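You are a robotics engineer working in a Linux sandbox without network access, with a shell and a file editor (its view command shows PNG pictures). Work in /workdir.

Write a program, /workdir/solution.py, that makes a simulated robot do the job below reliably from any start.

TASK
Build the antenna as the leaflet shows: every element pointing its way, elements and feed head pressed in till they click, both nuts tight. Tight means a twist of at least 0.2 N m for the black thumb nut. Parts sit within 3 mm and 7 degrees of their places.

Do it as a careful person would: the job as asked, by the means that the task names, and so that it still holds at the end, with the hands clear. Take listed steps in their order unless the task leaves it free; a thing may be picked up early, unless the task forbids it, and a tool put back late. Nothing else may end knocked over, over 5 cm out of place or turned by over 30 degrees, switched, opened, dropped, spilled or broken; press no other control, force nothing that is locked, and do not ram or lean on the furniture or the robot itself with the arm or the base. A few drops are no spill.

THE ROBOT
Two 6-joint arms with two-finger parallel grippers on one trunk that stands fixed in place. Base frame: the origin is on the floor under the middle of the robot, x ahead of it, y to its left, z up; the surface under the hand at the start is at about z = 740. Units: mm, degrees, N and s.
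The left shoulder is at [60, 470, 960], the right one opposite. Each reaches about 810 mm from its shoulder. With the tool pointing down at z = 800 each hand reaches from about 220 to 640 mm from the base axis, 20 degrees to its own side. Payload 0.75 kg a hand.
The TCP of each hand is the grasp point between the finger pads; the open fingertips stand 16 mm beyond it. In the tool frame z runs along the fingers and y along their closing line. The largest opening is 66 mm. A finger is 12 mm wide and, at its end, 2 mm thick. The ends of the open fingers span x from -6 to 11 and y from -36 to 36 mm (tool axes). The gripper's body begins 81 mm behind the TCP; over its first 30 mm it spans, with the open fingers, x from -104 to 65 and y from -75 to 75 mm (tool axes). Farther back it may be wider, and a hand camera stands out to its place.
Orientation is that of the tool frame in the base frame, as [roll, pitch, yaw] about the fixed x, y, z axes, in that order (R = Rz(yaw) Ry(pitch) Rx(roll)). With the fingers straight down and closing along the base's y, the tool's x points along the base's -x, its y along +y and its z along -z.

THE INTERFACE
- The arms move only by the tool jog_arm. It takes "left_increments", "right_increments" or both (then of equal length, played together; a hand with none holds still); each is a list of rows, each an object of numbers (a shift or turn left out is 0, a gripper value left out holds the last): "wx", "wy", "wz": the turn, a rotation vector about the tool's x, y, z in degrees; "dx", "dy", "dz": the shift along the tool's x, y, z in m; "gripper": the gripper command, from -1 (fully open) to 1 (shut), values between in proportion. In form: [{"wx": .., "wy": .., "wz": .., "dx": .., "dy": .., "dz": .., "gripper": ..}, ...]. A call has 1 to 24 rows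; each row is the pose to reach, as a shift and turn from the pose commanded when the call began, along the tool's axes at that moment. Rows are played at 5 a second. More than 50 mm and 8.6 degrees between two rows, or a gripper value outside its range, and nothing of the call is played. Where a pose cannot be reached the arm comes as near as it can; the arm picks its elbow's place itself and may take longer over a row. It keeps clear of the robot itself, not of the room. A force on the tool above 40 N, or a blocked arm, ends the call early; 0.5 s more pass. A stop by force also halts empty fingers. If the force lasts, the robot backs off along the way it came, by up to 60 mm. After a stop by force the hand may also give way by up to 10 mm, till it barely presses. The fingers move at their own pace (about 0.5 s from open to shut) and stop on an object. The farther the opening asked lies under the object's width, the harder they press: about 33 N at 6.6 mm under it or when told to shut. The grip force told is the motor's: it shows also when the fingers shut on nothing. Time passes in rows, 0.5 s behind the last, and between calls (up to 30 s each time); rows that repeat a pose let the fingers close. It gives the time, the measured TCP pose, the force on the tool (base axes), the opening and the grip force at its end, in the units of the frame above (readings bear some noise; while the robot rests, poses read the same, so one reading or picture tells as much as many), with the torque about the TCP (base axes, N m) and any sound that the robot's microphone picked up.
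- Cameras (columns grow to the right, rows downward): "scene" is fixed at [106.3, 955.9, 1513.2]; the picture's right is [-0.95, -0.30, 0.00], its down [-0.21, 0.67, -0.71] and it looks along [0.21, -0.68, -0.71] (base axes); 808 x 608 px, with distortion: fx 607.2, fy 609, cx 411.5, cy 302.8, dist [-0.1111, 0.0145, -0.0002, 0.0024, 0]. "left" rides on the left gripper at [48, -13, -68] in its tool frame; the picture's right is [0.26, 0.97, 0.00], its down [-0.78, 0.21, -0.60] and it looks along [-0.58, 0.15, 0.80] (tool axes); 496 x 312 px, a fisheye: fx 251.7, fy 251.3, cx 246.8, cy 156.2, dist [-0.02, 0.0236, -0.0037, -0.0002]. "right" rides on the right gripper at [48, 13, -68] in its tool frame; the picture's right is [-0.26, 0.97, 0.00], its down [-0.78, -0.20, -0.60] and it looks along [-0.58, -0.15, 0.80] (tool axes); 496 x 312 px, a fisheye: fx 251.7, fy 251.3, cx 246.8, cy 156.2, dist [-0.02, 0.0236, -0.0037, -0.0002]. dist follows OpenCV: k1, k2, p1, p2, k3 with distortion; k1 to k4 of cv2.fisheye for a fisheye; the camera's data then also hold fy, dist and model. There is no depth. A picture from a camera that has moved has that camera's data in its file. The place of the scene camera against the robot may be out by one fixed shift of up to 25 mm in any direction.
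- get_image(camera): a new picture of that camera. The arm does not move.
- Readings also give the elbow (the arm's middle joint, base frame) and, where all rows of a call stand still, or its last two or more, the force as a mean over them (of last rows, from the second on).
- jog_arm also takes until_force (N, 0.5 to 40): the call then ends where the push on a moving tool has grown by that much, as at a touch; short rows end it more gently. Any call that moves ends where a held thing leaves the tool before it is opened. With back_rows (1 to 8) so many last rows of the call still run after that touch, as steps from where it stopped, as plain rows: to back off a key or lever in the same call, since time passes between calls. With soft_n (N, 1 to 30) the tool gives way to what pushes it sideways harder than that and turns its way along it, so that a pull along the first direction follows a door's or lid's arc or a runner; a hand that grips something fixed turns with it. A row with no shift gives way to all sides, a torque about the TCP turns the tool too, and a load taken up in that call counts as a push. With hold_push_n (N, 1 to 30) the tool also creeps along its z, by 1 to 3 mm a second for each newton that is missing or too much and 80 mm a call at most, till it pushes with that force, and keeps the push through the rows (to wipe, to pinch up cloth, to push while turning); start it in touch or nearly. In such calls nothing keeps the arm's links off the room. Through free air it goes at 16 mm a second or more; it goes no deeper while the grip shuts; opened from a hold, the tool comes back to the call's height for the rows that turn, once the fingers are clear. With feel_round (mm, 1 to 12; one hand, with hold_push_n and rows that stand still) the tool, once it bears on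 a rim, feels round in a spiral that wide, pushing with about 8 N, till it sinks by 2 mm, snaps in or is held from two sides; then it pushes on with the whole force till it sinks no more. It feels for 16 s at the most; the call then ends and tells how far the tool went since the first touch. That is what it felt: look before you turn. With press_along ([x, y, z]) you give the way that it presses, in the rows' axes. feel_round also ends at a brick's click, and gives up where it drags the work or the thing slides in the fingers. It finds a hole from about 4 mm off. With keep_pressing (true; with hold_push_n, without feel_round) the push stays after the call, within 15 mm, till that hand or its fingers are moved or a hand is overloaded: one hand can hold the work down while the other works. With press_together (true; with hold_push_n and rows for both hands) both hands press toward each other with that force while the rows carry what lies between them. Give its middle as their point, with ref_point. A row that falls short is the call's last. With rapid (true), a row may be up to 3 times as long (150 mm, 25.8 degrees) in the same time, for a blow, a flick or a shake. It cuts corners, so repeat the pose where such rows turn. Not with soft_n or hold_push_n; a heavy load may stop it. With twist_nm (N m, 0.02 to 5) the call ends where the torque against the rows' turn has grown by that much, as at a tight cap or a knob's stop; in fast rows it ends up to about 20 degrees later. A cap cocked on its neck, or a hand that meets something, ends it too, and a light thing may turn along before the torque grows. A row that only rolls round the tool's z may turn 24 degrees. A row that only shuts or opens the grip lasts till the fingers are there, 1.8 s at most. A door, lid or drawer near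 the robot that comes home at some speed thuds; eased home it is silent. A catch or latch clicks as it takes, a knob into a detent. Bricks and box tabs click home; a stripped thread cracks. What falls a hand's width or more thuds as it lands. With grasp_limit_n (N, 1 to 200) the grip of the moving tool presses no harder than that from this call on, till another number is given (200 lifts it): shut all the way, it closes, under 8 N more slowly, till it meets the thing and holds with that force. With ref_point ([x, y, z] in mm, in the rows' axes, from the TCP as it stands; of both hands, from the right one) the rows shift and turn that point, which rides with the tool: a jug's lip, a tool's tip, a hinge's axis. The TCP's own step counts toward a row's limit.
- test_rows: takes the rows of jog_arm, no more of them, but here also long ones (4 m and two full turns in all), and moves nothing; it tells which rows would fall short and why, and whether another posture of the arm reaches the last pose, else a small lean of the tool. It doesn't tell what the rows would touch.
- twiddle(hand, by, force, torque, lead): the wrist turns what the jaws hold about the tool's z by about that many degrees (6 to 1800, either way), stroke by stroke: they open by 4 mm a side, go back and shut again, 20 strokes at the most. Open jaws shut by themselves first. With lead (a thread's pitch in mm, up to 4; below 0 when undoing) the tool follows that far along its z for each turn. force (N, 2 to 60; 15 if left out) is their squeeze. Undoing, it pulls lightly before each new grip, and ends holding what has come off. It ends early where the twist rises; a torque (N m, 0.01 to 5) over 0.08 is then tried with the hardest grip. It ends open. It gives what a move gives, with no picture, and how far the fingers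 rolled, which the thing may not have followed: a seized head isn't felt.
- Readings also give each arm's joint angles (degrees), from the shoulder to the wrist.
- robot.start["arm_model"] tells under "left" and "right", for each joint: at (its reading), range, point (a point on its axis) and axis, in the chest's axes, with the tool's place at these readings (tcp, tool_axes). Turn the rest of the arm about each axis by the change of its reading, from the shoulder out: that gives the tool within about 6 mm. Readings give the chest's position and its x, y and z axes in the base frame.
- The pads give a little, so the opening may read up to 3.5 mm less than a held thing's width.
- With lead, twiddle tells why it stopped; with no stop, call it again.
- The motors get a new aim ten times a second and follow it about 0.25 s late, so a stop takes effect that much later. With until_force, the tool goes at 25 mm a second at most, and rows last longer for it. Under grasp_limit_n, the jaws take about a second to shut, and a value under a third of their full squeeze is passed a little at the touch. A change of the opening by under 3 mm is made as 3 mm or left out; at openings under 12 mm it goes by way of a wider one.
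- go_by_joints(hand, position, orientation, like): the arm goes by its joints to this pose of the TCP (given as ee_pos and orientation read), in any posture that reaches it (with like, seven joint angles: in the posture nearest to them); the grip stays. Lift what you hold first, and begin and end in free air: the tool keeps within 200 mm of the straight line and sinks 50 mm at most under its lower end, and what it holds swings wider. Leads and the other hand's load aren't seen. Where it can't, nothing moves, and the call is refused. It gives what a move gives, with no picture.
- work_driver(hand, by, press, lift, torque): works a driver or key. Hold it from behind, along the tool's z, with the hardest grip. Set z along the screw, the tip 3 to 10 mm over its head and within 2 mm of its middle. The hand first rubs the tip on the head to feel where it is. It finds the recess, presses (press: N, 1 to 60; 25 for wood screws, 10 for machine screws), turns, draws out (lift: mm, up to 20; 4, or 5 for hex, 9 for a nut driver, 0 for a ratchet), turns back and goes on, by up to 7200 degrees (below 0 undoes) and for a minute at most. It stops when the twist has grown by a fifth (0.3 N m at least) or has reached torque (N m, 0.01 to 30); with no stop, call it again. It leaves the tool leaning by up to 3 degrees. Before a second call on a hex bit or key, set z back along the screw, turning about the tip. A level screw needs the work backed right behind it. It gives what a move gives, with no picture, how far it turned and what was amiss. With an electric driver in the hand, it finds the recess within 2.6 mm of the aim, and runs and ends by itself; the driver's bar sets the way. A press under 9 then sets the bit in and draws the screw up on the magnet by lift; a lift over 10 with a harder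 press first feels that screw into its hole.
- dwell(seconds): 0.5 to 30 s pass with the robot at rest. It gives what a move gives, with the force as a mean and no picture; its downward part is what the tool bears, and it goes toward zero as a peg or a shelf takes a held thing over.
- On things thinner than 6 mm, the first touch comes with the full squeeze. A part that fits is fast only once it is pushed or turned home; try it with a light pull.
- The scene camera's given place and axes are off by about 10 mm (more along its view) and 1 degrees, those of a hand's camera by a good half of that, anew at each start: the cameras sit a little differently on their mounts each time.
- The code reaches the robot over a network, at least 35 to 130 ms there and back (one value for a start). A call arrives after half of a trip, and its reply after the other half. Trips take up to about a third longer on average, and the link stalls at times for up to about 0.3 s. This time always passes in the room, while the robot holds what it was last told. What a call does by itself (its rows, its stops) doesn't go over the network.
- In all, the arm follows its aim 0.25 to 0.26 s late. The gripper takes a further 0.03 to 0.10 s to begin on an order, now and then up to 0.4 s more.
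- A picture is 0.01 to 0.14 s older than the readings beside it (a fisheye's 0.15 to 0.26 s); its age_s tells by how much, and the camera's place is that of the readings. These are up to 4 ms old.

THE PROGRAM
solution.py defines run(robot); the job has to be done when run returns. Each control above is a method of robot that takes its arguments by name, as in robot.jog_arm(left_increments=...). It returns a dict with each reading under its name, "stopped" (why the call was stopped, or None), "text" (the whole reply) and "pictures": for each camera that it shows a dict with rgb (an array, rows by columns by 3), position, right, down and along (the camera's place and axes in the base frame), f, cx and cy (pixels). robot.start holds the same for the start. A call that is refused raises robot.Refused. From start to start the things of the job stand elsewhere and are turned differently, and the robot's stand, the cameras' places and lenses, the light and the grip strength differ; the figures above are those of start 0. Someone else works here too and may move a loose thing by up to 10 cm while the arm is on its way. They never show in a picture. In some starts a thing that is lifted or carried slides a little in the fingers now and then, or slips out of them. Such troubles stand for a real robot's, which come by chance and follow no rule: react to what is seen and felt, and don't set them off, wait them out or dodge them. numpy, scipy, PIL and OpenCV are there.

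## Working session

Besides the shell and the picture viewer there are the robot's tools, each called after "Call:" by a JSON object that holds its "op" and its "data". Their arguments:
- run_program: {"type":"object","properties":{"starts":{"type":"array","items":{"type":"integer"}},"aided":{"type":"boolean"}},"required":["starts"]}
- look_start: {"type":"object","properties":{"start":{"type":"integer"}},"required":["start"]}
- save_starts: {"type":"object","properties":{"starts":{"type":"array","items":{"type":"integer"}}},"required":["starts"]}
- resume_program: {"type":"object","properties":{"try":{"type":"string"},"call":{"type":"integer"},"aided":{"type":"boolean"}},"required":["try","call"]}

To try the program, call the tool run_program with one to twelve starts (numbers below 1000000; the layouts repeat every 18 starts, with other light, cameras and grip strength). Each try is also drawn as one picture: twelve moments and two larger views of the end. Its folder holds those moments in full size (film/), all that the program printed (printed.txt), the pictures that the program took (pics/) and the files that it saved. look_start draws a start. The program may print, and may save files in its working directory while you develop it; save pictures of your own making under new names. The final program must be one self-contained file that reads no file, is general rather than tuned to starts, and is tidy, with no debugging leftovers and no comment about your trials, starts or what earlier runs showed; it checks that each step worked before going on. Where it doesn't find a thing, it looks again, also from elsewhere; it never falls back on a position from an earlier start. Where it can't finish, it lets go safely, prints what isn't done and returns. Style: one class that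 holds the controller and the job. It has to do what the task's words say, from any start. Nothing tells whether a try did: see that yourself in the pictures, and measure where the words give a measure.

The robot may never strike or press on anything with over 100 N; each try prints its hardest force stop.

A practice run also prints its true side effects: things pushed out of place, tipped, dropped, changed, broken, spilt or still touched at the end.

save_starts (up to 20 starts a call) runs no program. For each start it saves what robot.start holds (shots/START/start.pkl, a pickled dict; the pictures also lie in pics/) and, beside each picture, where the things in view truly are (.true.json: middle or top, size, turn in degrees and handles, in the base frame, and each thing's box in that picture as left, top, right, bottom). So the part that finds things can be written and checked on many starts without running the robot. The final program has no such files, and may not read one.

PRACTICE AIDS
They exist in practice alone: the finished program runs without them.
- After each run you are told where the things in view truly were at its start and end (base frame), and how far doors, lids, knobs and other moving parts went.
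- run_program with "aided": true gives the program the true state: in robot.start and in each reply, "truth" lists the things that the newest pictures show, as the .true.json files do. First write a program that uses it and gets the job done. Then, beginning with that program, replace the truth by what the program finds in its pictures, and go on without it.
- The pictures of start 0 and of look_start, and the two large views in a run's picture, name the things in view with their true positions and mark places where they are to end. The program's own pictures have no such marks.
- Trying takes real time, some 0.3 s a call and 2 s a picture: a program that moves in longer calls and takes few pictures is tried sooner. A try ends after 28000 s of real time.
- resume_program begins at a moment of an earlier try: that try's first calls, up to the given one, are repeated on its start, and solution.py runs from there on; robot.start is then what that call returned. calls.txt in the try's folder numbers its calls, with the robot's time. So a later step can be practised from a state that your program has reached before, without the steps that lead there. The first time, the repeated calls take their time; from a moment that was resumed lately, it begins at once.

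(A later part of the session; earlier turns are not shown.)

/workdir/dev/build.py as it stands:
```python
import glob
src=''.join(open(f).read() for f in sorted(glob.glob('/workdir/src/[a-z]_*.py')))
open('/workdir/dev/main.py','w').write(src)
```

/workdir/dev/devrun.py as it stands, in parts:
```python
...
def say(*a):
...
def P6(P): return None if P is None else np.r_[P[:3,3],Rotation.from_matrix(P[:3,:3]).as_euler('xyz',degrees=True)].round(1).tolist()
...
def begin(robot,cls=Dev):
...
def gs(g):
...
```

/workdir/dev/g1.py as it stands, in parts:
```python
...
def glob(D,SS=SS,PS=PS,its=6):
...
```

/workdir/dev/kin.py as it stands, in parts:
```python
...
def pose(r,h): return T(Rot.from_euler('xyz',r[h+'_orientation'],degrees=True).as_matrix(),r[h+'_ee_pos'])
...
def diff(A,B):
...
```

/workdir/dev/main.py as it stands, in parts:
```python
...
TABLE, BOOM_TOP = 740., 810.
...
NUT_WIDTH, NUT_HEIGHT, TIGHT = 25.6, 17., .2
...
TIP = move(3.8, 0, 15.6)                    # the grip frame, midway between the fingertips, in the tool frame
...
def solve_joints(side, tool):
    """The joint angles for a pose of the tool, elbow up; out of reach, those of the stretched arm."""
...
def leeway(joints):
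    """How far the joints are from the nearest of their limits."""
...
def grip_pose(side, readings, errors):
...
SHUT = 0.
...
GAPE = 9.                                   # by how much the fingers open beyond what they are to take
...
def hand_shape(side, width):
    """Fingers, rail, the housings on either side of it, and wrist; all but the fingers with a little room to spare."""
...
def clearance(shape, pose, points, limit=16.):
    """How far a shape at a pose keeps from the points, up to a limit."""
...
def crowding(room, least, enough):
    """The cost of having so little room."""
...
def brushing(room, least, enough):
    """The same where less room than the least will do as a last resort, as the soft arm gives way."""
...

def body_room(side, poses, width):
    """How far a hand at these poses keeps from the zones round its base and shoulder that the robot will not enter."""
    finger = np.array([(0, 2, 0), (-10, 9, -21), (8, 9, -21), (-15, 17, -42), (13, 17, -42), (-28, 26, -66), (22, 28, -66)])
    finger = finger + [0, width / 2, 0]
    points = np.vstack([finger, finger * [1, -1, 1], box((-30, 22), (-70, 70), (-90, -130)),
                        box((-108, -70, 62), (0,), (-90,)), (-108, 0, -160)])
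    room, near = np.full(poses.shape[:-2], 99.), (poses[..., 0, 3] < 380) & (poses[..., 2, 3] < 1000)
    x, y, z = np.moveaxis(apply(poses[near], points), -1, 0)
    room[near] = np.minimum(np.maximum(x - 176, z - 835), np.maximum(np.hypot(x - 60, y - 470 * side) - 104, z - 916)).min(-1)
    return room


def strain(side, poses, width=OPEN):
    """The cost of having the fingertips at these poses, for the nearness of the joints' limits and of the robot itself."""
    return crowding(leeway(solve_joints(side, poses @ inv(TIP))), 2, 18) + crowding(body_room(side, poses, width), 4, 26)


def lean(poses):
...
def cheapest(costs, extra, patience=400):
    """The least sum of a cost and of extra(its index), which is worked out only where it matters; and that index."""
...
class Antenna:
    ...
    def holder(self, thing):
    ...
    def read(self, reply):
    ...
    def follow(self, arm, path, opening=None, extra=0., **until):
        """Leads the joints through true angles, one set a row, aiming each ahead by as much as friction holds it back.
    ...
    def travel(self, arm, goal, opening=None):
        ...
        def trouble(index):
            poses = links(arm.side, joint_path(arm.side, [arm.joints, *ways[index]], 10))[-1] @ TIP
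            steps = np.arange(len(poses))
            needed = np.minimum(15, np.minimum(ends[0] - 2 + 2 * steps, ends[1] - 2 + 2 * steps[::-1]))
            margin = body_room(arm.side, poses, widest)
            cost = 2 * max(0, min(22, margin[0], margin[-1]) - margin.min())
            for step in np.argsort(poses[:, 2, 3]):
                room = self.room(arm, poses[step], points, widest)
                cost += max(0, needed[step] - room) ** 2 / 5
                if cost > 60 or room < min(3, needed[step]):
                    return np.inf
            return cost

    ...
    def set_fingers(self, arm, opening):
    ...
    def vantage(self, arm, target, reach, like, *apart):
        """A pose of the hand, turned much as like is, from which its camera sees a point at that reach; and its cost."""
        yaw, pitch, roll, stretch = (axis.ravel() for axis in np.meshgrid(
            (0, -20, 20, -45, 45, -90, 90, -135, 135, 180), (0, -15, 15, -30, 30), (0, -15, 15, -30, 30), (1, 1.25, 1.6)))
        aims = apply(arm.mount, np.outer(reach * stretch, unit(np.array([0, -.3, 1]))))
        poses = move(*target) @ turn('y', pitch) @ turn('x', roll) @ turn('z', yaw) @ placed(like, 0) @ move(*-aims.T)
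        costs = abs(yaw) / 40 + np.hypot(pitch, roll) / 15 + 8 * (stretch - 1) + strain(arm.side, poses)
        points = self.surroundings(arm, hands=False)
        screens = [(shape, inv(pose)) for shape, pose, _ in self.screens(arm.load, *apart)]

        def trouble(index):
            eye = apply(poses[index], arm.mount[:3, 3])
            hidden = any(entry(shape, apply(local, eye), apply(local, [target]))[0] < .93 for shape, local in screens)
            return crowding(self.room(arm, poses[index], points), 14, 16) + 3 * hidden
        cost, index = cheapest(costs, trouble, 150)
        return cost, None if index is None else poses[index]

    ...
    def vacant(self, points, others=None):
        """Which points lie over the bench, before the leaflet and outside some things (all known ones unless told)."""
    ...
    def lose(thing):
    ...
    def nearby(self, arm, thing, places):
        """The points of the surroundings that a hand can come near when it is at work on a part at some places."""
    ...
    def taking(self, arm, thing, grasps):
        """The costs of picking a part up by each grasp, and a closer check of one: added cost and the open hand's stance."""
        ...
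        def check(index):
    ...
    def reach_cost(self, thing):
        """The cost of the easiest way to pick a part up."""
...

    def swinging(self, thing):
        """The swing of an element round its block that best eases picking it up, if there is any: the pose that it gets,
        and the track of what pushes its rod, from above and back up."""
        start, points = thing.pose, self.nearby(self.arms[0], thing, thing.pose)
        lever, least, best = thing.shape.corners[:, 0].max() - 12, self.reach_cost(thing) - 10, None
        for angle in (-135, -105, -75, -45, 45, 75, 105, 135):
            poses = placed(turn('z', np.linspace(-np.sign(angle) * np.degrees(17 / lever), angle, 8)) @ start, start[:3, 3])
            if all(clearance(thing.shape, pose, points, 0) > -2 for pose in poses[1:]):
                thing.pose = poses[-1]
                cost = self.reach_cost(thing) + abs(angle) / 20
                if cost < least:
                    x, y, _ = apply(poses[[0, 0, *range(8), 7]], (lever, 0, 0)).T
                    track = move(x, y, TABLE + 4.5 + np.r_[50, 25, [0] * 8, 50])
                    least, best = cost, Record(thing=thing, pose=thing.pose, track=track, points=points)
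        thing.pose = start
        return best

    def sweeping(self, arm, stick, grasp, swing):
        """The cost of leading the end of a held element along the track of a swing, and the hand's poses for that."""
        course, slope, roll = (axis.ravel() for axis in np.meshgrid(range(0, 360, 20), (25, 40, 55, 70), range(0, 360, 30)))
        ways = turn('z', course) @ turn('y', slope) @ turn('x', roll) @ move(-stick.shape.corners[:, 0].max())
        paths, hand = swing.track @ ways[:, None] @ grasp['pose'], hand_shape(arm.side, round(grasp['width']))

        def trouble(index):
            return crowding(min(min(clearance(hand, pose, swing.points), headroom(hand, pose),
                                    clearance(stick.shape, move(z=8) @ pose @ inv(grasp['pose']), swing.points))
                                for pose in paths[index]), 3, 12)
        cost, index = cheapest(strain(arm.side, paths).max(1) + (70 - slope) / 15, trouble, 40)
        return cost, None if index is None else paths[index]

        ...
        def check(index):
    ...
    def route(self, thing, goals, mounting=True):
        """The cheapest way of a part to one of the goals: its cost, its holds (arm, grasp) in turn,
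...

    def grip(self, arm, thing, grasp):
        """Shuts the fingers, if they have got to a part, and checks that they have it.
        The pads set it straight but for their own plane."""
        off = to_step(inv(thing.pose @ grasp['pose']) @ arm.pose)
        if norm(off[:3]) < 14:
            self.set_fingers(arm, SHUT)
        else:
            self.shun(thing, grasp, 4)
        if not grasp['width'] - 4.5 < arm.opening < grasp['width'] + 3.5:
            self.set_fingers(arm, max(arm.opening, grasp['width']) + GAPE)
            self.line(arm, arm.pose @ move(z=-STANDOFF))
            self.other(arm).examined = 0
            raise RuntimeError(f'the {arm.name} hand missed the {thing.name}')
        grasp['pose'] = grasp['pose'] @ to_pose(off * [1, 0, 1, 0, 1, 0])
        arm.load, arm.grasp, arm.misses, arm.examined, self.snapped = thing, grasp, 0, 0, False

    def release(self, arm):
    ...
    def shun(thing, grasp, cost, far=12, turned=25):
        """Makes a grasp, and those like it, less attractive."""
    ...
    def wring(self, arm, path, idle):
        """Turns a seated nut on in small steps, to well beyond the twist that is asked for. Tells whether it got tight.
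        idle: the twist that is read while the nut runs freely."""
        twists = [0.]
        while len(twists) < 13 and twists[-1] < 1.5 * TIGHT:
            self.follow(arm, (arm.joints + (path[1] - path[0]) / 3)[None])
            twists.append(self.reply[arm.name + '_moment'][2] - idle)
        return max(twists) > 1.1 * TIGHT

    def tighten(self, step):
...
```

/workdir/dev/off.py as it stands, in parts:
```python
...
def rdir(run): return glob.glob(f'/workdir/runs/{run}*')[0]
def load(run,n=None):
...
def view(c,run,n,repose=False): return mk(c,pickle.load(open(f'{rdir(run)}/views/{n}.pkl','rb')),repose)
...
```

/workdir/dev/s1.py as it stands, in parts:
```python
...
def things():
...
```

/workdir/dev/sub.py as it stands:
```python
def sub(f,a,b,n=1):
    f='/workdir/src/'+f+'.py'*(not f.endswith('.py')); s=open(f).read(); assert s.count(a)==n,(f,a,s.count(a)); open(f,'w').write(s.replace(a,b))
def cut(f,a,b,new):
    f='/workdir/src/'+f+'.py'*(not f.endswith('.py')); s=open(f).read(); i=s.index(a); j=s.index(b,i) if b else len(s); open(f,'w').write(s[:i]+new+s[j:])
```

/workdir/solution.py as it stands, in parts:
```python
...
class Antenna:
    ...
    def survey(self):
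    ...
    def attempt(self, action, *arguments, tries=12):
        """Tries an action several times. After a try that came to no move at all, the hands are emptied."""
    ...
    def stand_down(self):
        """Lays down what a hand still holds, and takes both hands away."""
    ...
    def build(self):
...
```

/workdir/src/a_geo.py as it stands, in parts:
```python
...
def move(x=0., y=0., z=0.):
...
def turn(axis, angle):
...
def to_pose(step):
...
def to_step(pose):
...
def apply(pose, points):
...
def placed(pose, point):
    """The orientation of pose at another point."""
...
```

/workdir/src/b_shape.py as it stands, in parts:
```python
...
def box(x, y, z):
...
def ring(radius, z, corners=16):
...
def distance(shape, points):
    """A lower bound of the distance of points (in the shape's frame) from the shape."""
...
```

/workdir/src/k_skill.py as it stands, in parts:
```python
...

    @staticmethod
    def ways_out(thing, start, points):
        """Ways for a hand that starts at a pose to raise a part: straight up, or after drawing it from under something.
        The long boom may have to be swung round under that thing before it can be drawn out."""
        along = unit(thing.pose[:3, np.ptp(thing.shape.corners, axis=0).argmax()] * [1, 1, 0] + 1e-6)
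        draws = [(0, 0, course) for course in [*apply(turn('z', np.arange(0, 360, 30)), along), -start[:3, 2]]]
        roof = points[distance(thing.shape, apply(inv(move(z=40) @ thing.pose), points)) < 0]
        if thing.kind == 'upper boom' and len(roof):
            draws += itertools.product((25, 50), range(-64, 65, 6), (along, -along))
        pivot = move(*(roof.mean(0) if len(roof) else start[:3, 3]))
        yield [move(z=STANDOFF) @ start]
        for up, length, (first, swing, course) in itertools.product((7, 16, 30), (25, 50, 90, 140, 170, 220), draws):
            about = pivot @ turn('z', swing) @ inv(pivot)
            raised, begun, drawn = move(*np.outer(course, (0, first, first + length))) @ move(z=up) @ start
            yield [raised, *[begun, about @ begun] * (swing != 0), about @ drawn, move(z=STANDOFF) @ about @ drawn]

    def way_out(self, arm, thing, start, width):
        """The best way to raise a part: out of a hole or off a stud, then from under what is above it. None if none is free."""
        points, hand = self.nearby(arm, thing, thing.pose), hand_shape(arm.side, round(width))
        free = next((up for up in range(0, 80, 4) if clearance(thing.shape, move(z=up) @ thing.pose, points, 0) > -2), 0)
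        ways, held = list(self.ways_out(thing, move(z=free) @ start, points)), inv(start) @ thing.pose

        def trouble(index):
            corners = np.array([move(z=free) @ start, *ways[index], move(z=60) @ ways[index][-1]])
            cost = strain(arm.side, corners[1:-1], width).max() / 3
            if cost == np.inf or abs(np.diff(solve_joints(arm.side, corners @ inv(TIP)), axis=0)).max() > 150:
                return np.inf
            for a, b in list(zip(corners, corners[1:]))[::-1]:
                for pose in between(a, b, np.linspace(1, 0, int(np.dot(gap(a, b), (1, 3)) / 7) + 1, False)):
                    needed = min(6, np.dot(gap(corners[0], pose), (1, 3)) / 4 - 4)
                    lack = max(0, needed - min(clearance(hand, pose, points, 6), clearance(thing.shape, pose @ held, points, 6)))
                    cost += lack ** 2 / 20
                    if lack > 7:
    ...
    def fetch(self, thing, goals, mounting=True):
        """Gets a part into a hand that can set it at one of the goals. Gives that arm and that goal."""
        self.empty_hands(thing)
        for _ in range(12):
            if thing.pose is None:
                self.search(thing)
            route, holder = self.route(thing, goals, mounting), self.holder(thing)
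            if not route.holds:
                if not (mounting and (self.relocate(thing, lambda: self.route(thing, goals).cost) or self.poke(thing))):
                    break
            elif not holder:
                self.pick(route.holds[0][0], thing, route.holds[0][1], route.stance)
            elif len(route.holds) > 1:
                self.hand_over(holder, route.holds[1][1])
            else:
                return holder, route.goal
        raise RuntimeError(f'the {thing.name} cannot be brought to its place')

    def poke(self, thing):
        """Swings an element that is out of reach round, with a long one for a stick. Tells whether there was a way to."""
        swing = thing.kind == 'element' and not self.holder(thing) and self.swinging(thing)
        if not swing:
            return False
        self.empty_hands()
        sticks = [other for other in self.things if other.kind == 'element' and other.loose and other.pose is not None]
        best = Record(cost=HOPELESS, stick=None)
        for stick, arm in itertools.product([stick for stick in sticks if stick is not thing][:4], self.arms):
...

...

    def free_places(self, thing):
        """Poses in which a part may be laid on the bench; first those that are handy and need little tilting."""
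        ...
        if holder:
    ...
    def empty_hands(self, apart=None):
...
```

```bash
cd /workdir/dev; export OMP_NUM_THREADS=1 OPENBLAS_NUM_THREADS=1; cp -r ../src ../cache/src_055; grep -n "strain(\|body_room(" ../src/*.py | cut -c1-190; cat > ed.py <<'E'
from sub import *
import glob,re
for f in glob.glob('/workdir/src/*.py'):
    s=open(f).read(); open(f,'w').write(s.replace('strain(arm.side,','strain(arm,').replace('body_room(arm.side,','body_room(arm,'))
sub('g_plan','''def body_room(side, poses, width):
    """How far a hand at these poses keeps from the zones round its base and shoulder that the robot will not enter."""
''','''def body_room(arm, poses, width):
    """How far a hand at these poses keeps, by its readings, from the zones round base and shoulder that the robot will not enter."""
''')
sub('g_plan','''    x, y, z = np.moveaxis(apply(poses[near], points), -1, 0)
''','''    as_read = grip_pose(arm.side, solve_joints(arm.side, poses[near] @ inv(TIP)), -arm.errors)
    x, y, z = np.moveaxis(apply(as_read, points), -1, 0)
''')
sub('g_plan','y - 470 * side)','y - 470 * arm.side)')
sub('g_plan','def strain(side,','def strain(arm,')
sub('g_plan','crowding(leeway(solve_joints(side, poses @ inv(TIP))), 2, 18) + crowding(body_room(side, poses, width), 4, 26)','crowding(leeway(solve_joints(arm.side, poses @ inv(TIP))), 2, 18) + crowding(body_room(arm, poses, width), 2, 22)')
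sub('k_skill','''        twists = [0.]
        while len(twists) < 13 and twists[-1] < 1.5 * TIGHT:
            self.follow(arm, (arm.joints + (path[1] - path[0]) / 3)[None])
            twists.append(self.reply[arm.name + '_moment'][2] - idle)
''','''        twists = [0.]
        for change in np.diff(path[:5], axis=0).repeat(3, 0) / 3:
            if twists[-1] < 1.5 * TIGHT:
                self.follow(arm, (arm.joints + change)[None])
                twists.append(self.reply[arm.name + '_moment'][2] - idle)
''')
E
python3 ed.py && python3 build.py; cat > n7.py <<'E'
from off import *
import time
for run,ck in (('055_start152',1425),('055_start134',None),('055_start170',None)):
    cks=sorted(int(os.path.basename(p)[:-4]) for p in glob.glob(rdir(run)+'/ck/*.pkl'))
    c=load(run,ck or cks[-2]); t=c.things[19]; print(run,P6(t.pose))
    if run!='055_start152': t.pose=P0
    else: t.pose=P0=dict(view(c,run,160).things)[19]; print(P6(P0))
    a=c.arms[0]; costs,check=c.taking(a,t,t.grasps); o=[]
    for i in np.argsort(costs)[:60]:
        if np.isfinite(costs[i]):
            e,w=check(i); o.append((costs[i]+e,i,w))
    for cost,i,w in sorted(o,key=lambda x:x[0])[:7]:
        H=t.pose@w['pose']; print('  %.1f'%cost,gs(t.grasps[i]),'stance w%.0f'%w['width'],'lean %.0f'%lean(H),'room %.1f'%body_room(a,H[None],w['width']+9)[0],'lee %.0f'%leeway(solve_joints(1,H@inv(TIP))))
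    s=c.steps[-1]; t0=time.time(); r=c.route(t,s.base.pose@s.place@t.same); print('route %.1f'%r.cost,[x.name[0]+gs(g) for x,g in r.holds or []],'%.1fs'%(time.time()-t0))
E
python3 n7.py
```

```text
../src/g_plan.py:48:def body_room(side, poses, width):
../src/g_plan.py:60:def strain(side, poses, width=OPEN):
../src/g_plan.py:62:    return crowding(leeway(solve_joints(side, poses @ inv(TIP))), 2, 18) + crowding(body_room(side, poses, width), 4, 26)
../src/h_ctl.py:172:            margin = body_room(arm.side, poses, widest)
../src/i_look.py:30:        costs = abs(yaw) / 40 + np.hypot(pitch, roll) / 15 + 8 * (stretch - 1) + strain(arm.side, poses)
../src/j_route.py:19:                costs[some] += weight * strain(arm.side, move(z=up) @ poses[some] @ move(z=-back), opening)
../src/j_route.py:86:        cost, index = cheapest(strain(arm.side, paths).max(1) + (70 - slope) / 15, trouble, 40)
../src/j_route.py:113:            costs += strain(arm.side, poses @ grasp['pose']) + strain(arm.side, poses @ grasp['pose'] @ move(z=-STANDOFF)) / 2
../src/k_skill.py:64:            cost = strain(arm.side, corners[1:-1], width).max() / 3
../src/k_skill.py:116:        wide = min(self.room(arm, pose, self.surroundings(arm), OPEN), body_room(arm.side, pose[None], OPEN)[0] - 15) > 8
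055_start152 [249.5, 205.7, 751.0, 90.0, 0.0, 177.1]
[249.3, 206.0, 751.0, -90.0, -0.0, 177.8]
  6.7 w22 p[-0.0, -3.0, 0.0] z[0.0, 1.0, -0.0] y[1.0, -0.0, 0.0] stance w22 lean 0 room 8.6 lee 19
  6.7 w22 p[-0.0, -3.0, 0.0] z[0.0, 1.0, -0.0] y[-1.0, 0.0, 0.0] stance w22 lean 0 room 8.6 lee 20
  7.0 w22 p[0.0, 0.0, 0.0] z[0.0, 1.0, -0.0] y[1.0, -0.0, 0.0] stance w22 lean 0 room 5.6 lee 18
  7.0 w22 p[0.0, 0.0, 0.0] z[0.0, 1.0, -0.0] y[-1.0, 0.0, 0.0] stance w22 lean 0 room 5.6 lee 19
  9.6 w8 p[0.0, 3.0, -20.0] z[0.0, 1.0, -0.0] y[-1.0, 0.0, 0.0] stance w8 lean 0 room 2.8 lee 17
  9.6 w8 p[0.0, 3.0, -20.0] z[0.0, 1.0, -0.0] y[1.0, -0.0, 0.0] stance w8 lean 0 room 2.8 lee 16
  12.5 w22 p[0.0, 3.5, 2.0] z[0.0, 0.87, 0.5] y[-1.0, 0.0, 0.0] stance w22 lean 30 room 3.1 lee 9
route 20.9 ['lw8 p[0.0, 3.0, -20.0] z[0.0, 1.0, -0.0] y[-1.0, 0.0, 0.0]', 'rw22 p[-0.0, -2.0, -3.5] z[-0.0, -0.5, -0.87] y[-1.0, 0.0, 0.0]'] 0.5s
055_start134 [249.2, 203.3, 760.5, 90.0, 0.0, 178.2]
  6.6 w22 p[-0.0, -3.0, 0.0] z[0.0, 1.0, -0.0] y[1.0, -0.0, 0.0] stance w22 lean 0 room 8.7 lee 19
  6.7 w22 p[-0.0, -3.0, 0.0] z[0.0, 1.0, -0.0] y[-1.0, 0.0, 0.0] stance w22 lean 0 room 8.7 lee 20
  7.0 w22 p[0.0, 0.0, 0.0] z[0.0, 1.0, -0.0] y[1.0, -0.0, 0.0] stance w22 lean 0 room 5.7 lee 18
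  7.0 w22 p[0.0, 0.0, 0.0] z[0.0, 1.0, -0.0] y[-1.0, 0.0, 0.0] stance w22 lean 0 room 5.7 lee 19
  9.5 w8 p[0.0, 3.0, -20.0] z[0.0, 1.0, -0.0] y[-1.0, 0.0, 0.0] stance w8 lean 0 room 2.9 lee 17
  9.6 w8 p[0.0, 3.0, -20.0] z[0.0, 1.0, -0.0] y[1.0, -0.0, 0.0] stance w8 lean 0 room 2.9 lee 16
  12.6 w22 p[0.0, 3.5, 2.0] z[0.0, 0.87, 0.5] y[-1.0, 0.0, 0.0] stance w22 lean 30 room 3.0 lee 9
route 20.8 ['lw8 p[0.0, 3.0, -20.0] z[0.0, 1.0, -0.0] y[-1.0, 0.0, 0.0]', 'rw22 p[-0.0, -2.0, -3.5] z[-0.0, -0.5, -0.87] y[-1.0, 0.0, 0.0]'] 0.3s
055_start170 [249.3, 203.6, 761.2, 90.0, -0.0, 178.0]
  6.6 w22 p[-0.0, -3.0, 0.0] z[0.0, 1.0, -0.0] y[1.0, -0.0, 0.0] stance w22 lean 0 room 8.7 lee 19
  6.7 w22 p[-0.0, -3.0, 0.0] z[0.0, 1.0, -0.0] y[-1.0, 0.0, 0.0] stance w22 lean 0 room 8.7 lee 20
  7.0 w22 p[0.0, 0.0, 0.0] z[0.0, 1.0, -0.0] y[1.0, -0.0, 0.0] stance w22 lean 0 room 5.7 lee 18
  7.0 w22 p[0.0, 0.0, 0.0] z[0.0, 1.0, -0.0] y[-1.0, 0.0, 0.0] stance w22 lean 0 room 5.7 lee 19
  9.5 w8 p[0.0, 3.0, -20.0] z[0.0, 1.0, -0.0] y[-1.0, 0.0, 0.0] stance w8 lean 0 room 2.9 lee 17
  9.5 w8 p[0.0, 3.0, -20.0] z[0.0, 1.0, -0.0] y[1.0, -0.0, 0.0] stance w8 lean 0 room 2.9 lee 16
  12.6 w22 p[0.0, 3.5, 2.0] z[0.0, 0.87, 0.5] y[1.0, -0.0, 0.0] stance w22 lean 30 room 3.4 lee 10
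route 20.8 ['lw8 p[0.0, 3.0, -20.0] z[0.0, 1.0, -0.0] y[-1.0, 0.0, 0.0]', 'rw22 p[-0.0, -2.0, -3.5] z[-0.0, -0.5, -0.87] y[-1.0, 0.0, 0.0]'] 0.3s
```

```bash
cd /workdir/dev; export OMP_NUM_THREADS=1 OPENBLAS_NUM_THREADS=1; cat > ed.py <<'E'
from sub import *
sub('g_plan','crowding(body_room(arm, poses, width), 2, 22)','brushing(body_room(arm, poses, width), 4, 22)')
cut('k_skill','    def grip(self','        if not grasp[\'width\'] - 4.5','''    def grip(self, arm, thing, grasp):
        """Shuts the fingers, unless they would get but an edge of a part and flick it away, and checks that they have it.
        The pads set it straight but for their own plane."""
        held = grasp['pose'] @ to_pose(to_step(inv(thing.pose @ grasp['pose']) @ arm.pose) * [1, 0, 1, 0, 1, 0])
        if distance(thing.shape, apply(held, box((-3, 0, 3), (0,), np.arange(-14.5, 0, 3)))).min() < 0:
            self.set_fingers(arm, SHUT)
        else:
            self.shun(thing, grasp, 4)
''')
sub('k_skill','''        grasp['pose'] = grasp['pose'] @ to_pose(off * [1, 0, 1, 0, 1, 0])
        arm.load, arm.grasp, arm.misses, arm.examined, self.snapped = thing, grasp, 0, 0, False
''','''        arm.load, arm.grasp, grasp['pose'], arm.misses, arm.examined, self.snapped = thing, grasp, held, 0, 0, False
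''')
sub('k_skill',"self.set_fingers(arm, max(arm.opening, grasp['width']) + GAPE)","self.set_fingers(arm, max(arm.opening + 4, grasp['width'] + GAPE))")
E
python3 ed.py && python3 build.py; grep -n "^def box" -A4 ../src/b_shape.py ../src/a_geo.py; cat > n8.py <<'E'
from off import *
import time,collections
c=load('055_start188',828)
pads=box((-3, 0, 3), (0,), np.arange(-14.5, 0, 3))
for k in (2,12,14,16,17,19):
    t=c.things[k]; o=collections.Counter()
    for g in t.grasps[::3 if len(t.grasps)>3000 else 1]:
        m=next((s for s in np.arange(0,20,.5) if distance(t.shape,apply(g['pose']@move(z=-s),pads)).min()>=0),20); o[(g['width'],m)]+=1
    print(t.name,{w:min(m for (ww,m) in o if ww==w) for w,_ in o})
t=c.things[17]; t.pose=move(656.6,2.7,748.5); print([(x.kind,P6(x.pose)[:2]) for x in c.things if x.pose is not None and norm(x.pose[:2,3]-t.pose[:2,3])<330])
for a in c.arms:
    costs,check=c.taking(a,t,t.grasps); f=np.isfinite(costs); print(a.name,f.sum())
    for i in np.argsort(costs)[:4]:
        if f[i]:
            H=t.pose@t.grasps[i]['pose']; hand=hand_shape(a.side,35)
            print('  %.1f'%costs[i],H[:3,2].round(2),[(x.name,round(clearance(hand,H,apply(x.pose,x.shape.cloud)),1)) for x in c.things if x is not t and clearance(hand,H,apply(x.pose,x.shape.cloud))<5])
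print('     ',*['%4d'%x for x in range(580,700,20)])
for y in range(180,-140,-30):
    row=[]
    for x in range(580,700,20):
        t.pose=move(x,y,748.5); row.append(c.reach_cost(t))
    print('%5d'%y,*['%4.0f'%r for r in row])
E
time python3 n8.py
```

```text
../src/b_shape.py:16:def box(x, y, z):
../src/b_shape.py-17-    return np.array(list(itertools.product(x, y, z)), float)
../src/b_shape.py-18-
../src/b_shape.py-19-
../src/b_shape.py-20-def bevelled(halves, bevel):
red element {np.float64(18.0): np.float64(3.5), np.float64(28.0): np.float64(9.5), np.float64(8.0): np.float64(3.0)}
purple element {np.float64(18.0): np.float64(3.5), np.float64(28.0): np.float64(9.5), np.float64(8.0): np.float64(3.0)}
brass spacer {np.float64(19.828897227476208): np.float64(5.5)}
upper boom {np.float64(20.0): np.float64(10.5)}
black nut {np.float64(25.380988451169546): np.float64(2.5)}
white feed head {np.float64(22.0): np.float64(5.5), np.float64(8.0): np.float64(4.5)}
[('element', [506.7, 273.4]), ('element', [406.3, -202.6]), ('element', [506.5, 216.4]), ('element', [506.3, 165.4]), ('element', [497.5, -273.6]), ('element', [506.1, 119.4]), ('element', [506.0, 77.4]), ('element', [505.8, 37.4]), ('element', [642.2, -281.9]), ('spacer', [505.7, 0.4]), ('nut', [656.6, 2.7]), ('leaflet', [708.8, 52.0]), ('rack', [500.4, -176.6]), ('holder', [385.8, -1.1])]
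left 0
right 0
       580  600  620  640  660  680
  180  inf  inf   45   42   29  inf
  150  inf   40  inf  inf  inf  inf
  120  inf  inf  inf  inf  inf  inf
   90  inf  inf  inf  inf  inf  inf
   60  inf  inf  inf  inf  inf  inf
   30  inf  inf  inf  inf  inf  inf
    0  inf  inf  inf  inf  inf  inf
  -30   16  inf  inf  inf  inf  inf
  -60   11   12   14   14  inf  inf
  -90    5    6    8   11   14  inf
 -120    4    4    5    9   10  inf
real	0m7.941s
user	0m7.833s
sys	0m0.084s
```

```bash
cd /workdir/dev; export OMP_NUM_THREADS=1 OPENBLAS_NUM_THREADS=1; grep -n "^def ring" -A5 ../src/*.py; cat > ed.py <<'E'
from sub import *
cut('j_route','    def swinging(self','    def sweeping(self','''    @staticmethod
    def shoves(thing):
        """Ways to shove a part over the bench: a cost, its poses from a little before the start on, and where it is pushed.
        An element is swung round its block."""
        start, end = thing.pose, thing.shape.corners[:, 0].max()
        if thing.kind == 'element':
            for angle in (-135, -105, -75, -45, 45, 75, 105, 135):
                angles = np.linspace(-np.sign(angle) * np.degrees(17 / (end - 12)), angle, 8)
                poses = placed(turn('z', angles) @ start, start[:3, 3])
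                yield abs(angle) / 20, poses, apply(poses, (end - 12, 0, 0))
        elif thing.kind != 'upper boom':
            for course, length in itertools.product(ring(1, 0, 16), (40, 80, 120)):
                poses = move(*np.outer(course, np.linspace(-16, length, 8))) @ start
                yield length / 10, poses, poses[:, :3, 3] - (end + 4.5) * course

    def best_shove(self, thing):
        """The shove that best eases picking a part up, if there is any: the pose that the part gets,
        and the track of what pushes it, from above and back up."""
        start, points = thing.pose, self.nearby(self.arms[0], thing, thing.pose)
        least, best = self.reach_cost(thing) - 10, None
        for cost, poses, contacts in list(self.shoves(thing)):
            if self.vacant(poses[-1, :3, 3], ()) and all(clearance(thing.shape, pose, points, 0) > -2 for pose in poses[1:]):
                thing.pose = poses[-1]
                cost += self.reach_cost(thing)
                if cost < least:
                    x, y, _ = contacts[[0, 0, *range(8), 7]].T
                    track = move(x, y, TABLE + 4.5 + np.r_[50, 25, [0] * 8, 50])
                    least, best = cost, Record(thing=thing, pose=thing.pose, track=track, points=points)
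        thing.pose = start
        return best

''')
sub('j_route','''def sweeping(self, arm, stick, grasp, swing):
        """The cost of leading the end of a held element along the track of a swing''','''def sweeping(self, arm, stick, grasp, shove):
        """The cost of leading the end of a held element along the track of a shove''')
sub('j_route','swing.track','shove.track'); sub('j_route','swing.points','shove.points',2)
cut('k_skill','    def poke(self','        self.empty_hands()\n        sticks','''    def poke(self, thing):
        """Shoves a part that is out of reach nearer, with a long element for a stick. Tells whether there was a way to."""
        shove = not self.holder(thing) and self.best_shove(thing)
        if not shove:
            return False
''')
s=open('/workdir/src/k_skill.py').read(); i=s.index('    def poke(self'); j=s.index('    def free_places'); open('/workdir/src/k_skill.py','w').write(s[:i]+s[i:j].replace('swing','shove')+s[j:])
sub('k_skill','''        raise RuntimeError(f'the {thing.name} cannot be brought to its place')''','''        if mounting and not self.holder(thing):     # what was taken for the part may be something else
            self.lose(thing)
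            thing.last_seen = None
        raise RuntimeError(f'the {thing.name} cannot be brought to its place')''')
E
python3 ed.py && python3 build.py; cat > n9.py <<'E'
from off import *
import time
c=load('055_start188',828)
t=c.things[17]
for xy in ((656.6,2.7),(660,-35),(640,-30),(620,40),(650,90),(600,0),(670,-60)):
    t.pose=move(*xy,748.5); t0=time.time(); s=c.best_shove(t)
    if not s: print(xy,None); continue
    print(xy,s.pose[:2,3].round(),'%.1fs'%(time.time()-t0))
    sticks=[o for o in c.things if o.kind=='element' and o.loose][:4]
    for stick,arm in itertools.product(sticks,c.arms):
        costs,check=c.taking(arm,stick,stick.grasps)
        cost,i=cheapest(costs+20*(1-stick.grasps['pose'][:,0,2]),lambda k:check(k)[0]+c.sweeping(arm,stick,stick.grasps[k],s)[0],20)
        if i is not None:
            path=c.sweeping(arm,stick,stick.grasps[i],s)[1]; R=path[2]@inv(stick.grasps[i]['pose'])
            print('   ',stick.name,arm.name,'%.1f'%cost,gs(stick.grasps[i]),'rod',R[:3,0].round(2),'start gap %.1f'%clearance(stick.shape,R,apply(t.pose,t.shape.cloud)))
    print('   %.1fs'%(time.time()-t0))
E
python3 n9.py
```

```text
../src/b_shape.py:24:def ring(radius, z, corners=16):
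../src/b_shape.py-25-    angles = (np.arange(corners) + .5) * 2 * np.pi / corners
../src/b_shape.py-26-    return np.c_[radius * np.cos(angles), radius * np.sin(angles), np.full(corners, z)]
../src/b_shape.py-27-
../src/b_shape.py-28-
../src/b_shape.py-29-def barrel(radius, z, corners=16):
(656.6, 2.7) [590. -97.] 1.1s
    red element right 11.2 w18 p[2.6, 0.0, -1.5] z[0.87, 0.0, -0.5] y[0.0, 1.0, 0.0] rod [ 0.29  0.5  -0.82] start gap 5.7
   5.1s
(660, -35) [ 616. -102.] 0.9s
    red element right 10.5 w18 p[2.1, 0.0, -2.1] z[0.71, 0.0, -0.71] y[0.0, -1.0, 0.0] rod [ 0.26  0.22 -0.94] start gap 10.5
    orange element right 24.2 w8 p[31.3, 0.3, -0.0] z[0.71, 0.71, -0.0] y[0.0, 0.0, 1.0] rod [ 0.06  0.34 -0.94] start gap 11.0
    yellow element right 21.5 w8 p[31.3, 0.3, 0.1] z[0.71, 0.68, 0.18] y[0.0, -0.3, 1.0] rod [ 0.77  0.   -0.64] start gap 10.4
   4.9s
(640, -30) [596. -97.] 0.9s
    red element right 9.8 w18 p[2.1, 0.0, -2.1] z[0.71, 0.0, -0.71] y[0.0, 1.0, 0.0] rod [ 0.26  0.22 -0.94] start gap 10.5
    orange element right 21.9 w8 p[31.3, 0.3, -0.0] z[0.71, 0.71, -0.0] y[0.0, 0.0, 1.0] rod [ 0.06  0.34 -0.94] start gap 11.0
    yellow element right 21.8 w8 p[31.3, 0.3, 0.1] z[0.71, 0.68, 0.18] y[0.0, -0.3, 1.0] rod [ 0.77  0.   -0.64] start gap 10.4
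   6.1s
(620, 40) [553. -60.] 1.6s
    red element right 11.0 w18 p[2.1, 0.0, -2.1] z[0.71, 0.0, -0.71] y[0.0, 1.0, 0.0] rod [ 0.26  0.22 -0.94] start gap 10.5
   13.5s
(650, 90) [627. 208.] 1.6s
   10.8s
(600, 0) [556. -67.] 1.4s
    red element right 9.8 w18 p[2.1, 0.0, -2.1] z[0.71, 0.0, -0.71] y[0.0, 1.0, 0.0] rod [ 0.26  0.22 -0.94] start gap 10.5
    orange element right 22.2 w8 p[31.3, 0.3, -0.0] z[0.71, 0.71, -0.0] y[0.0, 0.0, 1.0] rod [ 0.06  0.34 -0.94] start gap 11.0
   21.7s
(670, -60) [ 603. -104.] 0.6s
    red element right 14.2 w18 p[2.1, 0.0, -2.1] z[0.71, 0.0, -0.71] y[0.0, -1.0, 0.0] rod [ 0.17  0.3  -0.94] start gap 11.2
    orange element right 25.3 w8 p[31.3, 0.3, -0.0] z[0.71, 0.71, -0.0] y[0.0, 0.0, 1.0] rod [ 0.26  0.22 -0.94] start gap 10.2
    yellow element right 23.5 w8 p[31.3, 0.3, 0.1] z[0.71, 0.68, 0.18] y[0.0, -0.3, 1.0] rod [ 0.77  0.   -0.64] start gap 4.4
   12.6s
```

```bash
cd /workdir; echo /workdir/runs/055_start188/ck/828.pkl > dev/resume.txt; echo 12 > dev/stop.txt; printf "import sys; sys.path.insert(0,'/workdir/dev')\nfrom t4 import run\n" > solution.py; grep -n "resumed" dev/t*.py | head; cat > dev/t4.py <<'E'
from devrun import *
STOP=int(open('/workdir/dev/stop.txt').read())
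def run(robot):
    c,resumed=begin(robot)
    try:
        if STOP==0: c.survey(); return
        c.steps=c.steps[:STOP]
        if not resumed: return c.build()
        for step in c.steps:
            if not step.done and not c.attempt(c.carry_out,step): break
        c.stand_down(); say('undone',[s.part.name for s in c.steps if not s.done])
    except Exception: say(traceback.format_exc())
E
```

```text
dev/t4.py:4:    c,resumed=begin(robot)
dev/t6.py:5:    c,resumed=begin(robot,Prep)
dev/t8.py:4:    c,resumed=begin(robot)
dev/t9.py:3:    c,resumed=begin(robot)
```

Call:
{"op": "resume_program", "data": {"try": "055_start188", "call": 828}}

```text
start 188: the program ran to its end; ended at 2537 s after 354 calls; force stops 0; side effects: none; picture: runs/056_start188/film.png
truly, at the start (base frame, mm): upper boom middle [300.0, 120.0, 758.0], turned -90.0 degrees; red antenna element middle [431.0, 576.0, 747.0], turned -6.0 degrees; red antenna element middle [586.0, -125.0, 760.0], turned -90.0 degrees; orange antenna element middle [382.0, 127.0, 747.0], turned -88.0 degrees; orange antenna element middle [381.0, -311.0, 747.0], turned -95.0 degrees; yellow antenna element middle [385.0, 245.0, 747.0], turned -124.0 degrees; yellow antenna element middle [521.0, -310.0, 747.0], turned -46.0 degrees; green antenna element middle [570.0, 626.0, 747.0], turned 48.0 degrees; green antenna element middle [609.0, 144.0, 747.0], turned 46.0 degrees; blue antenna element middle [407.0, 436.0, 747.0], turned 57.0 degrees; blue antenna element middle [551.0, 19.0, 752.0], turned 44.0 degrees; purple antenna element middle [608.0, 250.0, 748.0], turned 133.0 degrees; purple antenna element middle [657.0, -263.0, 748.0], turned 52.0 degrees; brass spacer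 middle [344.0, 342.0, 750.0], turned -19.0 degrees; white spacer middle [446.0, 75.0, 750.0], turned 130.0 degrees; black thumb nut middle [638.0, -72.0, 748.0], turned -29.0 degrees
truly, at the end (base frame, mm): upper boom middle [500.0, 140.0, 840.0], turned -90.0 degrees; red antenna element middle [571.0, 275.0, 812.0], turned -90.0 degrees; red antenna element middle [430.0, 275.0, 852.0], turned 90.0 degrees; orange antenna element middle [442.0, 218.0, 812.0], turned 90.0 degrees; orange antenna element middle [381.0, -311.0, 747.0], turned -95.0 degrees; yellow antenna element middle [548.0, 167.0, 812.0], turned -90.0 degrees; yellow antenna element middle [521.0, -310.0, 747.0], turned -46.0 degrees; green antenna element middle [570.0, 626.0, 747.0], turned 48.0 degrees; green antenna element middle [461.0, 121.0, 812.0], turned 90.0 degrees; blue antenna element middle [407.0, 436.0, 747.0], turned 57.0 degrees; blue antenna element middle [532.0, 79.0, 812.0], turned -90.0 degrees; purple antenna element middle [475.0, 39.0, 812.0], turned 90.0 degrees; purple antenna element middle [657.0, -263.0, 748.0], turned 52.0 degrees; brass spacer middle [500.0, 314.0, 820.0], turned -21.0 degrees; white spacer middle [500.0, 2.0, 820.0], turned -95.0 degrees; black thumb nut middle [500.0, 2.0, 858.0], turned -26.0 degrees
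```

```bash
cd /workdir; cp cache/solution_051.py solution.py; d=$(ls -d runs/*_start188 | tail -1); echo $d; grep -v -E "trace|site|load own" $d/notes.txt | cut -c1-220 | head -70
```

```text
runs/056_start188
 #828 route black nut17 14.1 r w25 p[2.7, -0.7, -1.3] z[0.68, -0.18, -0.71] y[0.3, 1.0, -0.0] 
  v109 confirm True [0.5, -0.7, -0.9, 0.0, -0.0, 0.5] head -0.3 flat 0.94/44 free 0.95 last 0.94/44
  search black nut17 ...
  search black nut17 [656.9, 2.7, 748.6, 0.0, -0.0, 0.0]
  v112 confirm False [73.4, 26.4, 0.3, 0.0, 0.0, -60.8] head 0.1 flat 0.31/34 free 0.86 last 0.86/104
 #841 route black nut17 70.0 
  relocate black nut17 [656.9, 2.7, 748.6, 0.0, -0.0, 0.0]
  relocated False [656.9, 2.7, 748.6, 0.0, -0.0, 0.0]
  v113 confirm True [3.8, -0.2, 1.8, 0.3, 5.9, -6.2] head 1.5 flat 0.85/41 free 0.85 last 0.84/40
  v114 confirm True [0.4, 0.5, -0.4, -0.6, 0.4, 5.6] head 0.2 flat 0.79/130 free 0.80 last 0.80/89
  #851 grip right 16.8 moved [-0.3, -1.8, 0.3, 0.5, -0.0, 0.1]
  v114 unplug tilt [5.9 2.3]
  push_along black nut17 red element3 [590.3, -97.1, 748.6, 0.0, -0.0, 0.0] [656.9, 2.7, 748.6, 0.0, -0.0, 0.0]
  v116 examine [-2.5, -0.0, -1.6, -0.3, -0.1, -0.3] firm False merits [29, 6, 19, 5, 29, 4] best 0.62/191 30
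  relocate red element3 [554.9, -158.3, 915.6, -179.8, 55.2, 59.8]
  v117 load other [1.3, -0.2, 1.2, 0.7, 3.1, 0.8] sc 0.28/141 ex
  v119 examine [0.2, -0.0, 0.4, 0.5, 8.3, 1.5] firm False merits [-15, -26, -16, -19, 42, 18] best 0.71/192 30
  v120 load other [1.5, -0.6, 0.9, -0.2, -0.7, -1.0] sc 0.77/147 exex
  #896 grip left 6.6 moved [-0.1, -0.2, 0.3, 0.0, -0.1, 0.1]
  relocated True [409.5, 327.7, 749.2, 90.0, 1.6, -113.2]
  search black nut17 ...
  search black nut17 [592.8, -83.0, 748.8, 0.0, -0.0, 0.7]
  push_along black nut17  [590.3, -97.1, 748.6, 0.0, -0.0, 0.0] [592.8, -83.0, 748.8, 0.0, -0.0, 0.7]
 #919 route black nut17 8.4 r w25 p[1.0, 1.7, -2.0] z[0.25, 0.43, -0.87] y[0.9, -0.5, 0.0] 
  v124 confirm True [0.3, -0.0, -0.3, -0.0, 0.0, 0.0] head 0.0 flat 0.87/34 free 0.86 last 0.85/34
  v125 confirm True [-0.2, -0.3, 0.2, -0.0, 0.0, 1.0] head 0.2 flat 0.89/92 free 0.90 last 0.94/58
  #931 grip right 24.2 moved [0.6, -0.7, 0.1, 0.1, 0.1, 0.2]
 #932 route black nut17 1.8 r w25 p[1.0, 1.7, -1.4] z[0.25, 0.43, -0.87] y[0.9, -0.5, 0.0] 
   settle False 5 [-0.2 -0.9 -3.8] [-0.3, 0.5, -0.3]
   #952 jog_arm hold_p=9 feel_r=3 the right went: [-3.0, -0.7, -6.4] | stopped in row 5 (right hand): sank
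   feel [-0.1, -0.9, 17.7, -0.2, 0.5, 14.7] -> [-0.2, 0.2, 5.5, 0.6, -0.1, 13.9] False 24.2
  v128 inspect [-0.3, -0.2, -0.0, -0.0, 0.0, -0.0] sc 0.66/58
   stroke left 13 32.0
   #1091 jog_arm twist_=0.15 stopped in row 9 (left hand): the torque grew by the amount asked
   wring True idle 0.1 [0.25, 0.2, 0.19, 0.13, 0.22, 0.2, 0.25, 0.3, 0.36, 0.37, 0.31, 0.31] 23.8
   tight h 0.1
== ck 1113 step 10 black nut t=2392 real=1489 cpu=40 view=129
 #1113 route red element3 21.6 l w8 p[42.0, -5.0, 0.0] z[0.0, -1.0, 0.0] y[0.0, -0.0, -1.0] r w8 p[70.0, 4.0, 6.9] z[0.0, 0.5, 0.87] y[0.0, -0.9, 0.5] l w18 p[0.0, 0.0, -3.0] z[0.0, 0.0, -1.0] y[0.0, -1.0, 0.0] 
  v130 confirm True [1.8, 0.2, 0.4, 0.0, 0.2, -0.3] head -0.3 flat 0.94/142 free 0.94 last 0.94/142
  v131 confirm True [-0.3, 0.9, -0.3, 0.0, -0.0, -0.2] head 0.1 flat 0.91/289 free 0.92 last 0.91/147
  #1125 grip left 6.6 moved [0.1, 0.5, 0.1, -0.1, 0.0, 0.1]
 #1126 route red element3 19.4 l w8 p[41.9, -5.2, 0.0] z[-0.0, -1.0, 0.0] y[0.0, -0.0, -1.0] r w8 p[70.0, 6.9, 4.0] z[0.0, 0.87, 0.5] y[0.0, -0.5, 0.9] l w18 p[0.0, 0.0, -3.0] z[0.0, 0.0, -1.0] y[0.0, -1.0, 0.0] 
  v132 load other [-0.2, -0.1, -0.4, 0.0, -0.1, 0.2] sc 0.69/82 
  #1137 grip right 6.6 moved [0.2, 0.1, 0.1, -0.1, -0.1, -0.0]
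 #1141 route red element3 8.3 r w8 p[69.8, 6.4, 3.7] z[-0.0, 0.87, 0.5] y[0.0, -0.5, 0.9] l w18 p[0.0, 0.0, -3.0] z[0.0, 0.0, -1.0] y[0.0, -1.0, 0.0] 
  v133 load other [0.4, -0.6, -0.1, 0.9, -0.1, 0.4] sc 0.88/71 
  #1150 grip left 16.8 moved [0.4, 0.3, 0.4, 0.0, 0.1, 0.3]
 #1153 route red element3 0.4 l w18 p[-0.7, -0.0, -2.5] z[-0.01, -0.0, -1.0] y[0.0, -1.0, 0.0] 
   settle True 9 [0.2 0.2 1.5] [0.2, 0.3, 0.1]
   #1173 jog_arm hold_p=12 feel_r=3 the left went: [-0.1, 0.4, -10.2] | stopped in row 5 (left hand): sank
   feel [0.2, -0.2, 15.8, 0.0, 0.2, 0.0] -> [0.0, -0.2, 1.5, 0.2, 0.3, -0.0] False 16.8
   #1175 jog_arm until_=38 heard: snap
   press held calls 2 [-0.4 -0.1 -1. ] SNAP [2,-1,18][0,0,21]
  v136 inspect [0.1, -0.1, 0.0, -0.0, -0.0, -0.0] sc 0.78/67
== ck 1181 step 11 red element t=2533 real=1591 cpu=45 view=136
undone []
```

```bash
cd /workdir; echo 18 > dev/stop.txt; rm -rf cache/src_057; cp -r src cache/src_057; cp dev/main.py cache/solution_057.py; printf "import sys; sys.path.insert(0,'/workdir/dev')\nfrom t4 import run\n" > solution.py
```

```text
(no output)
```

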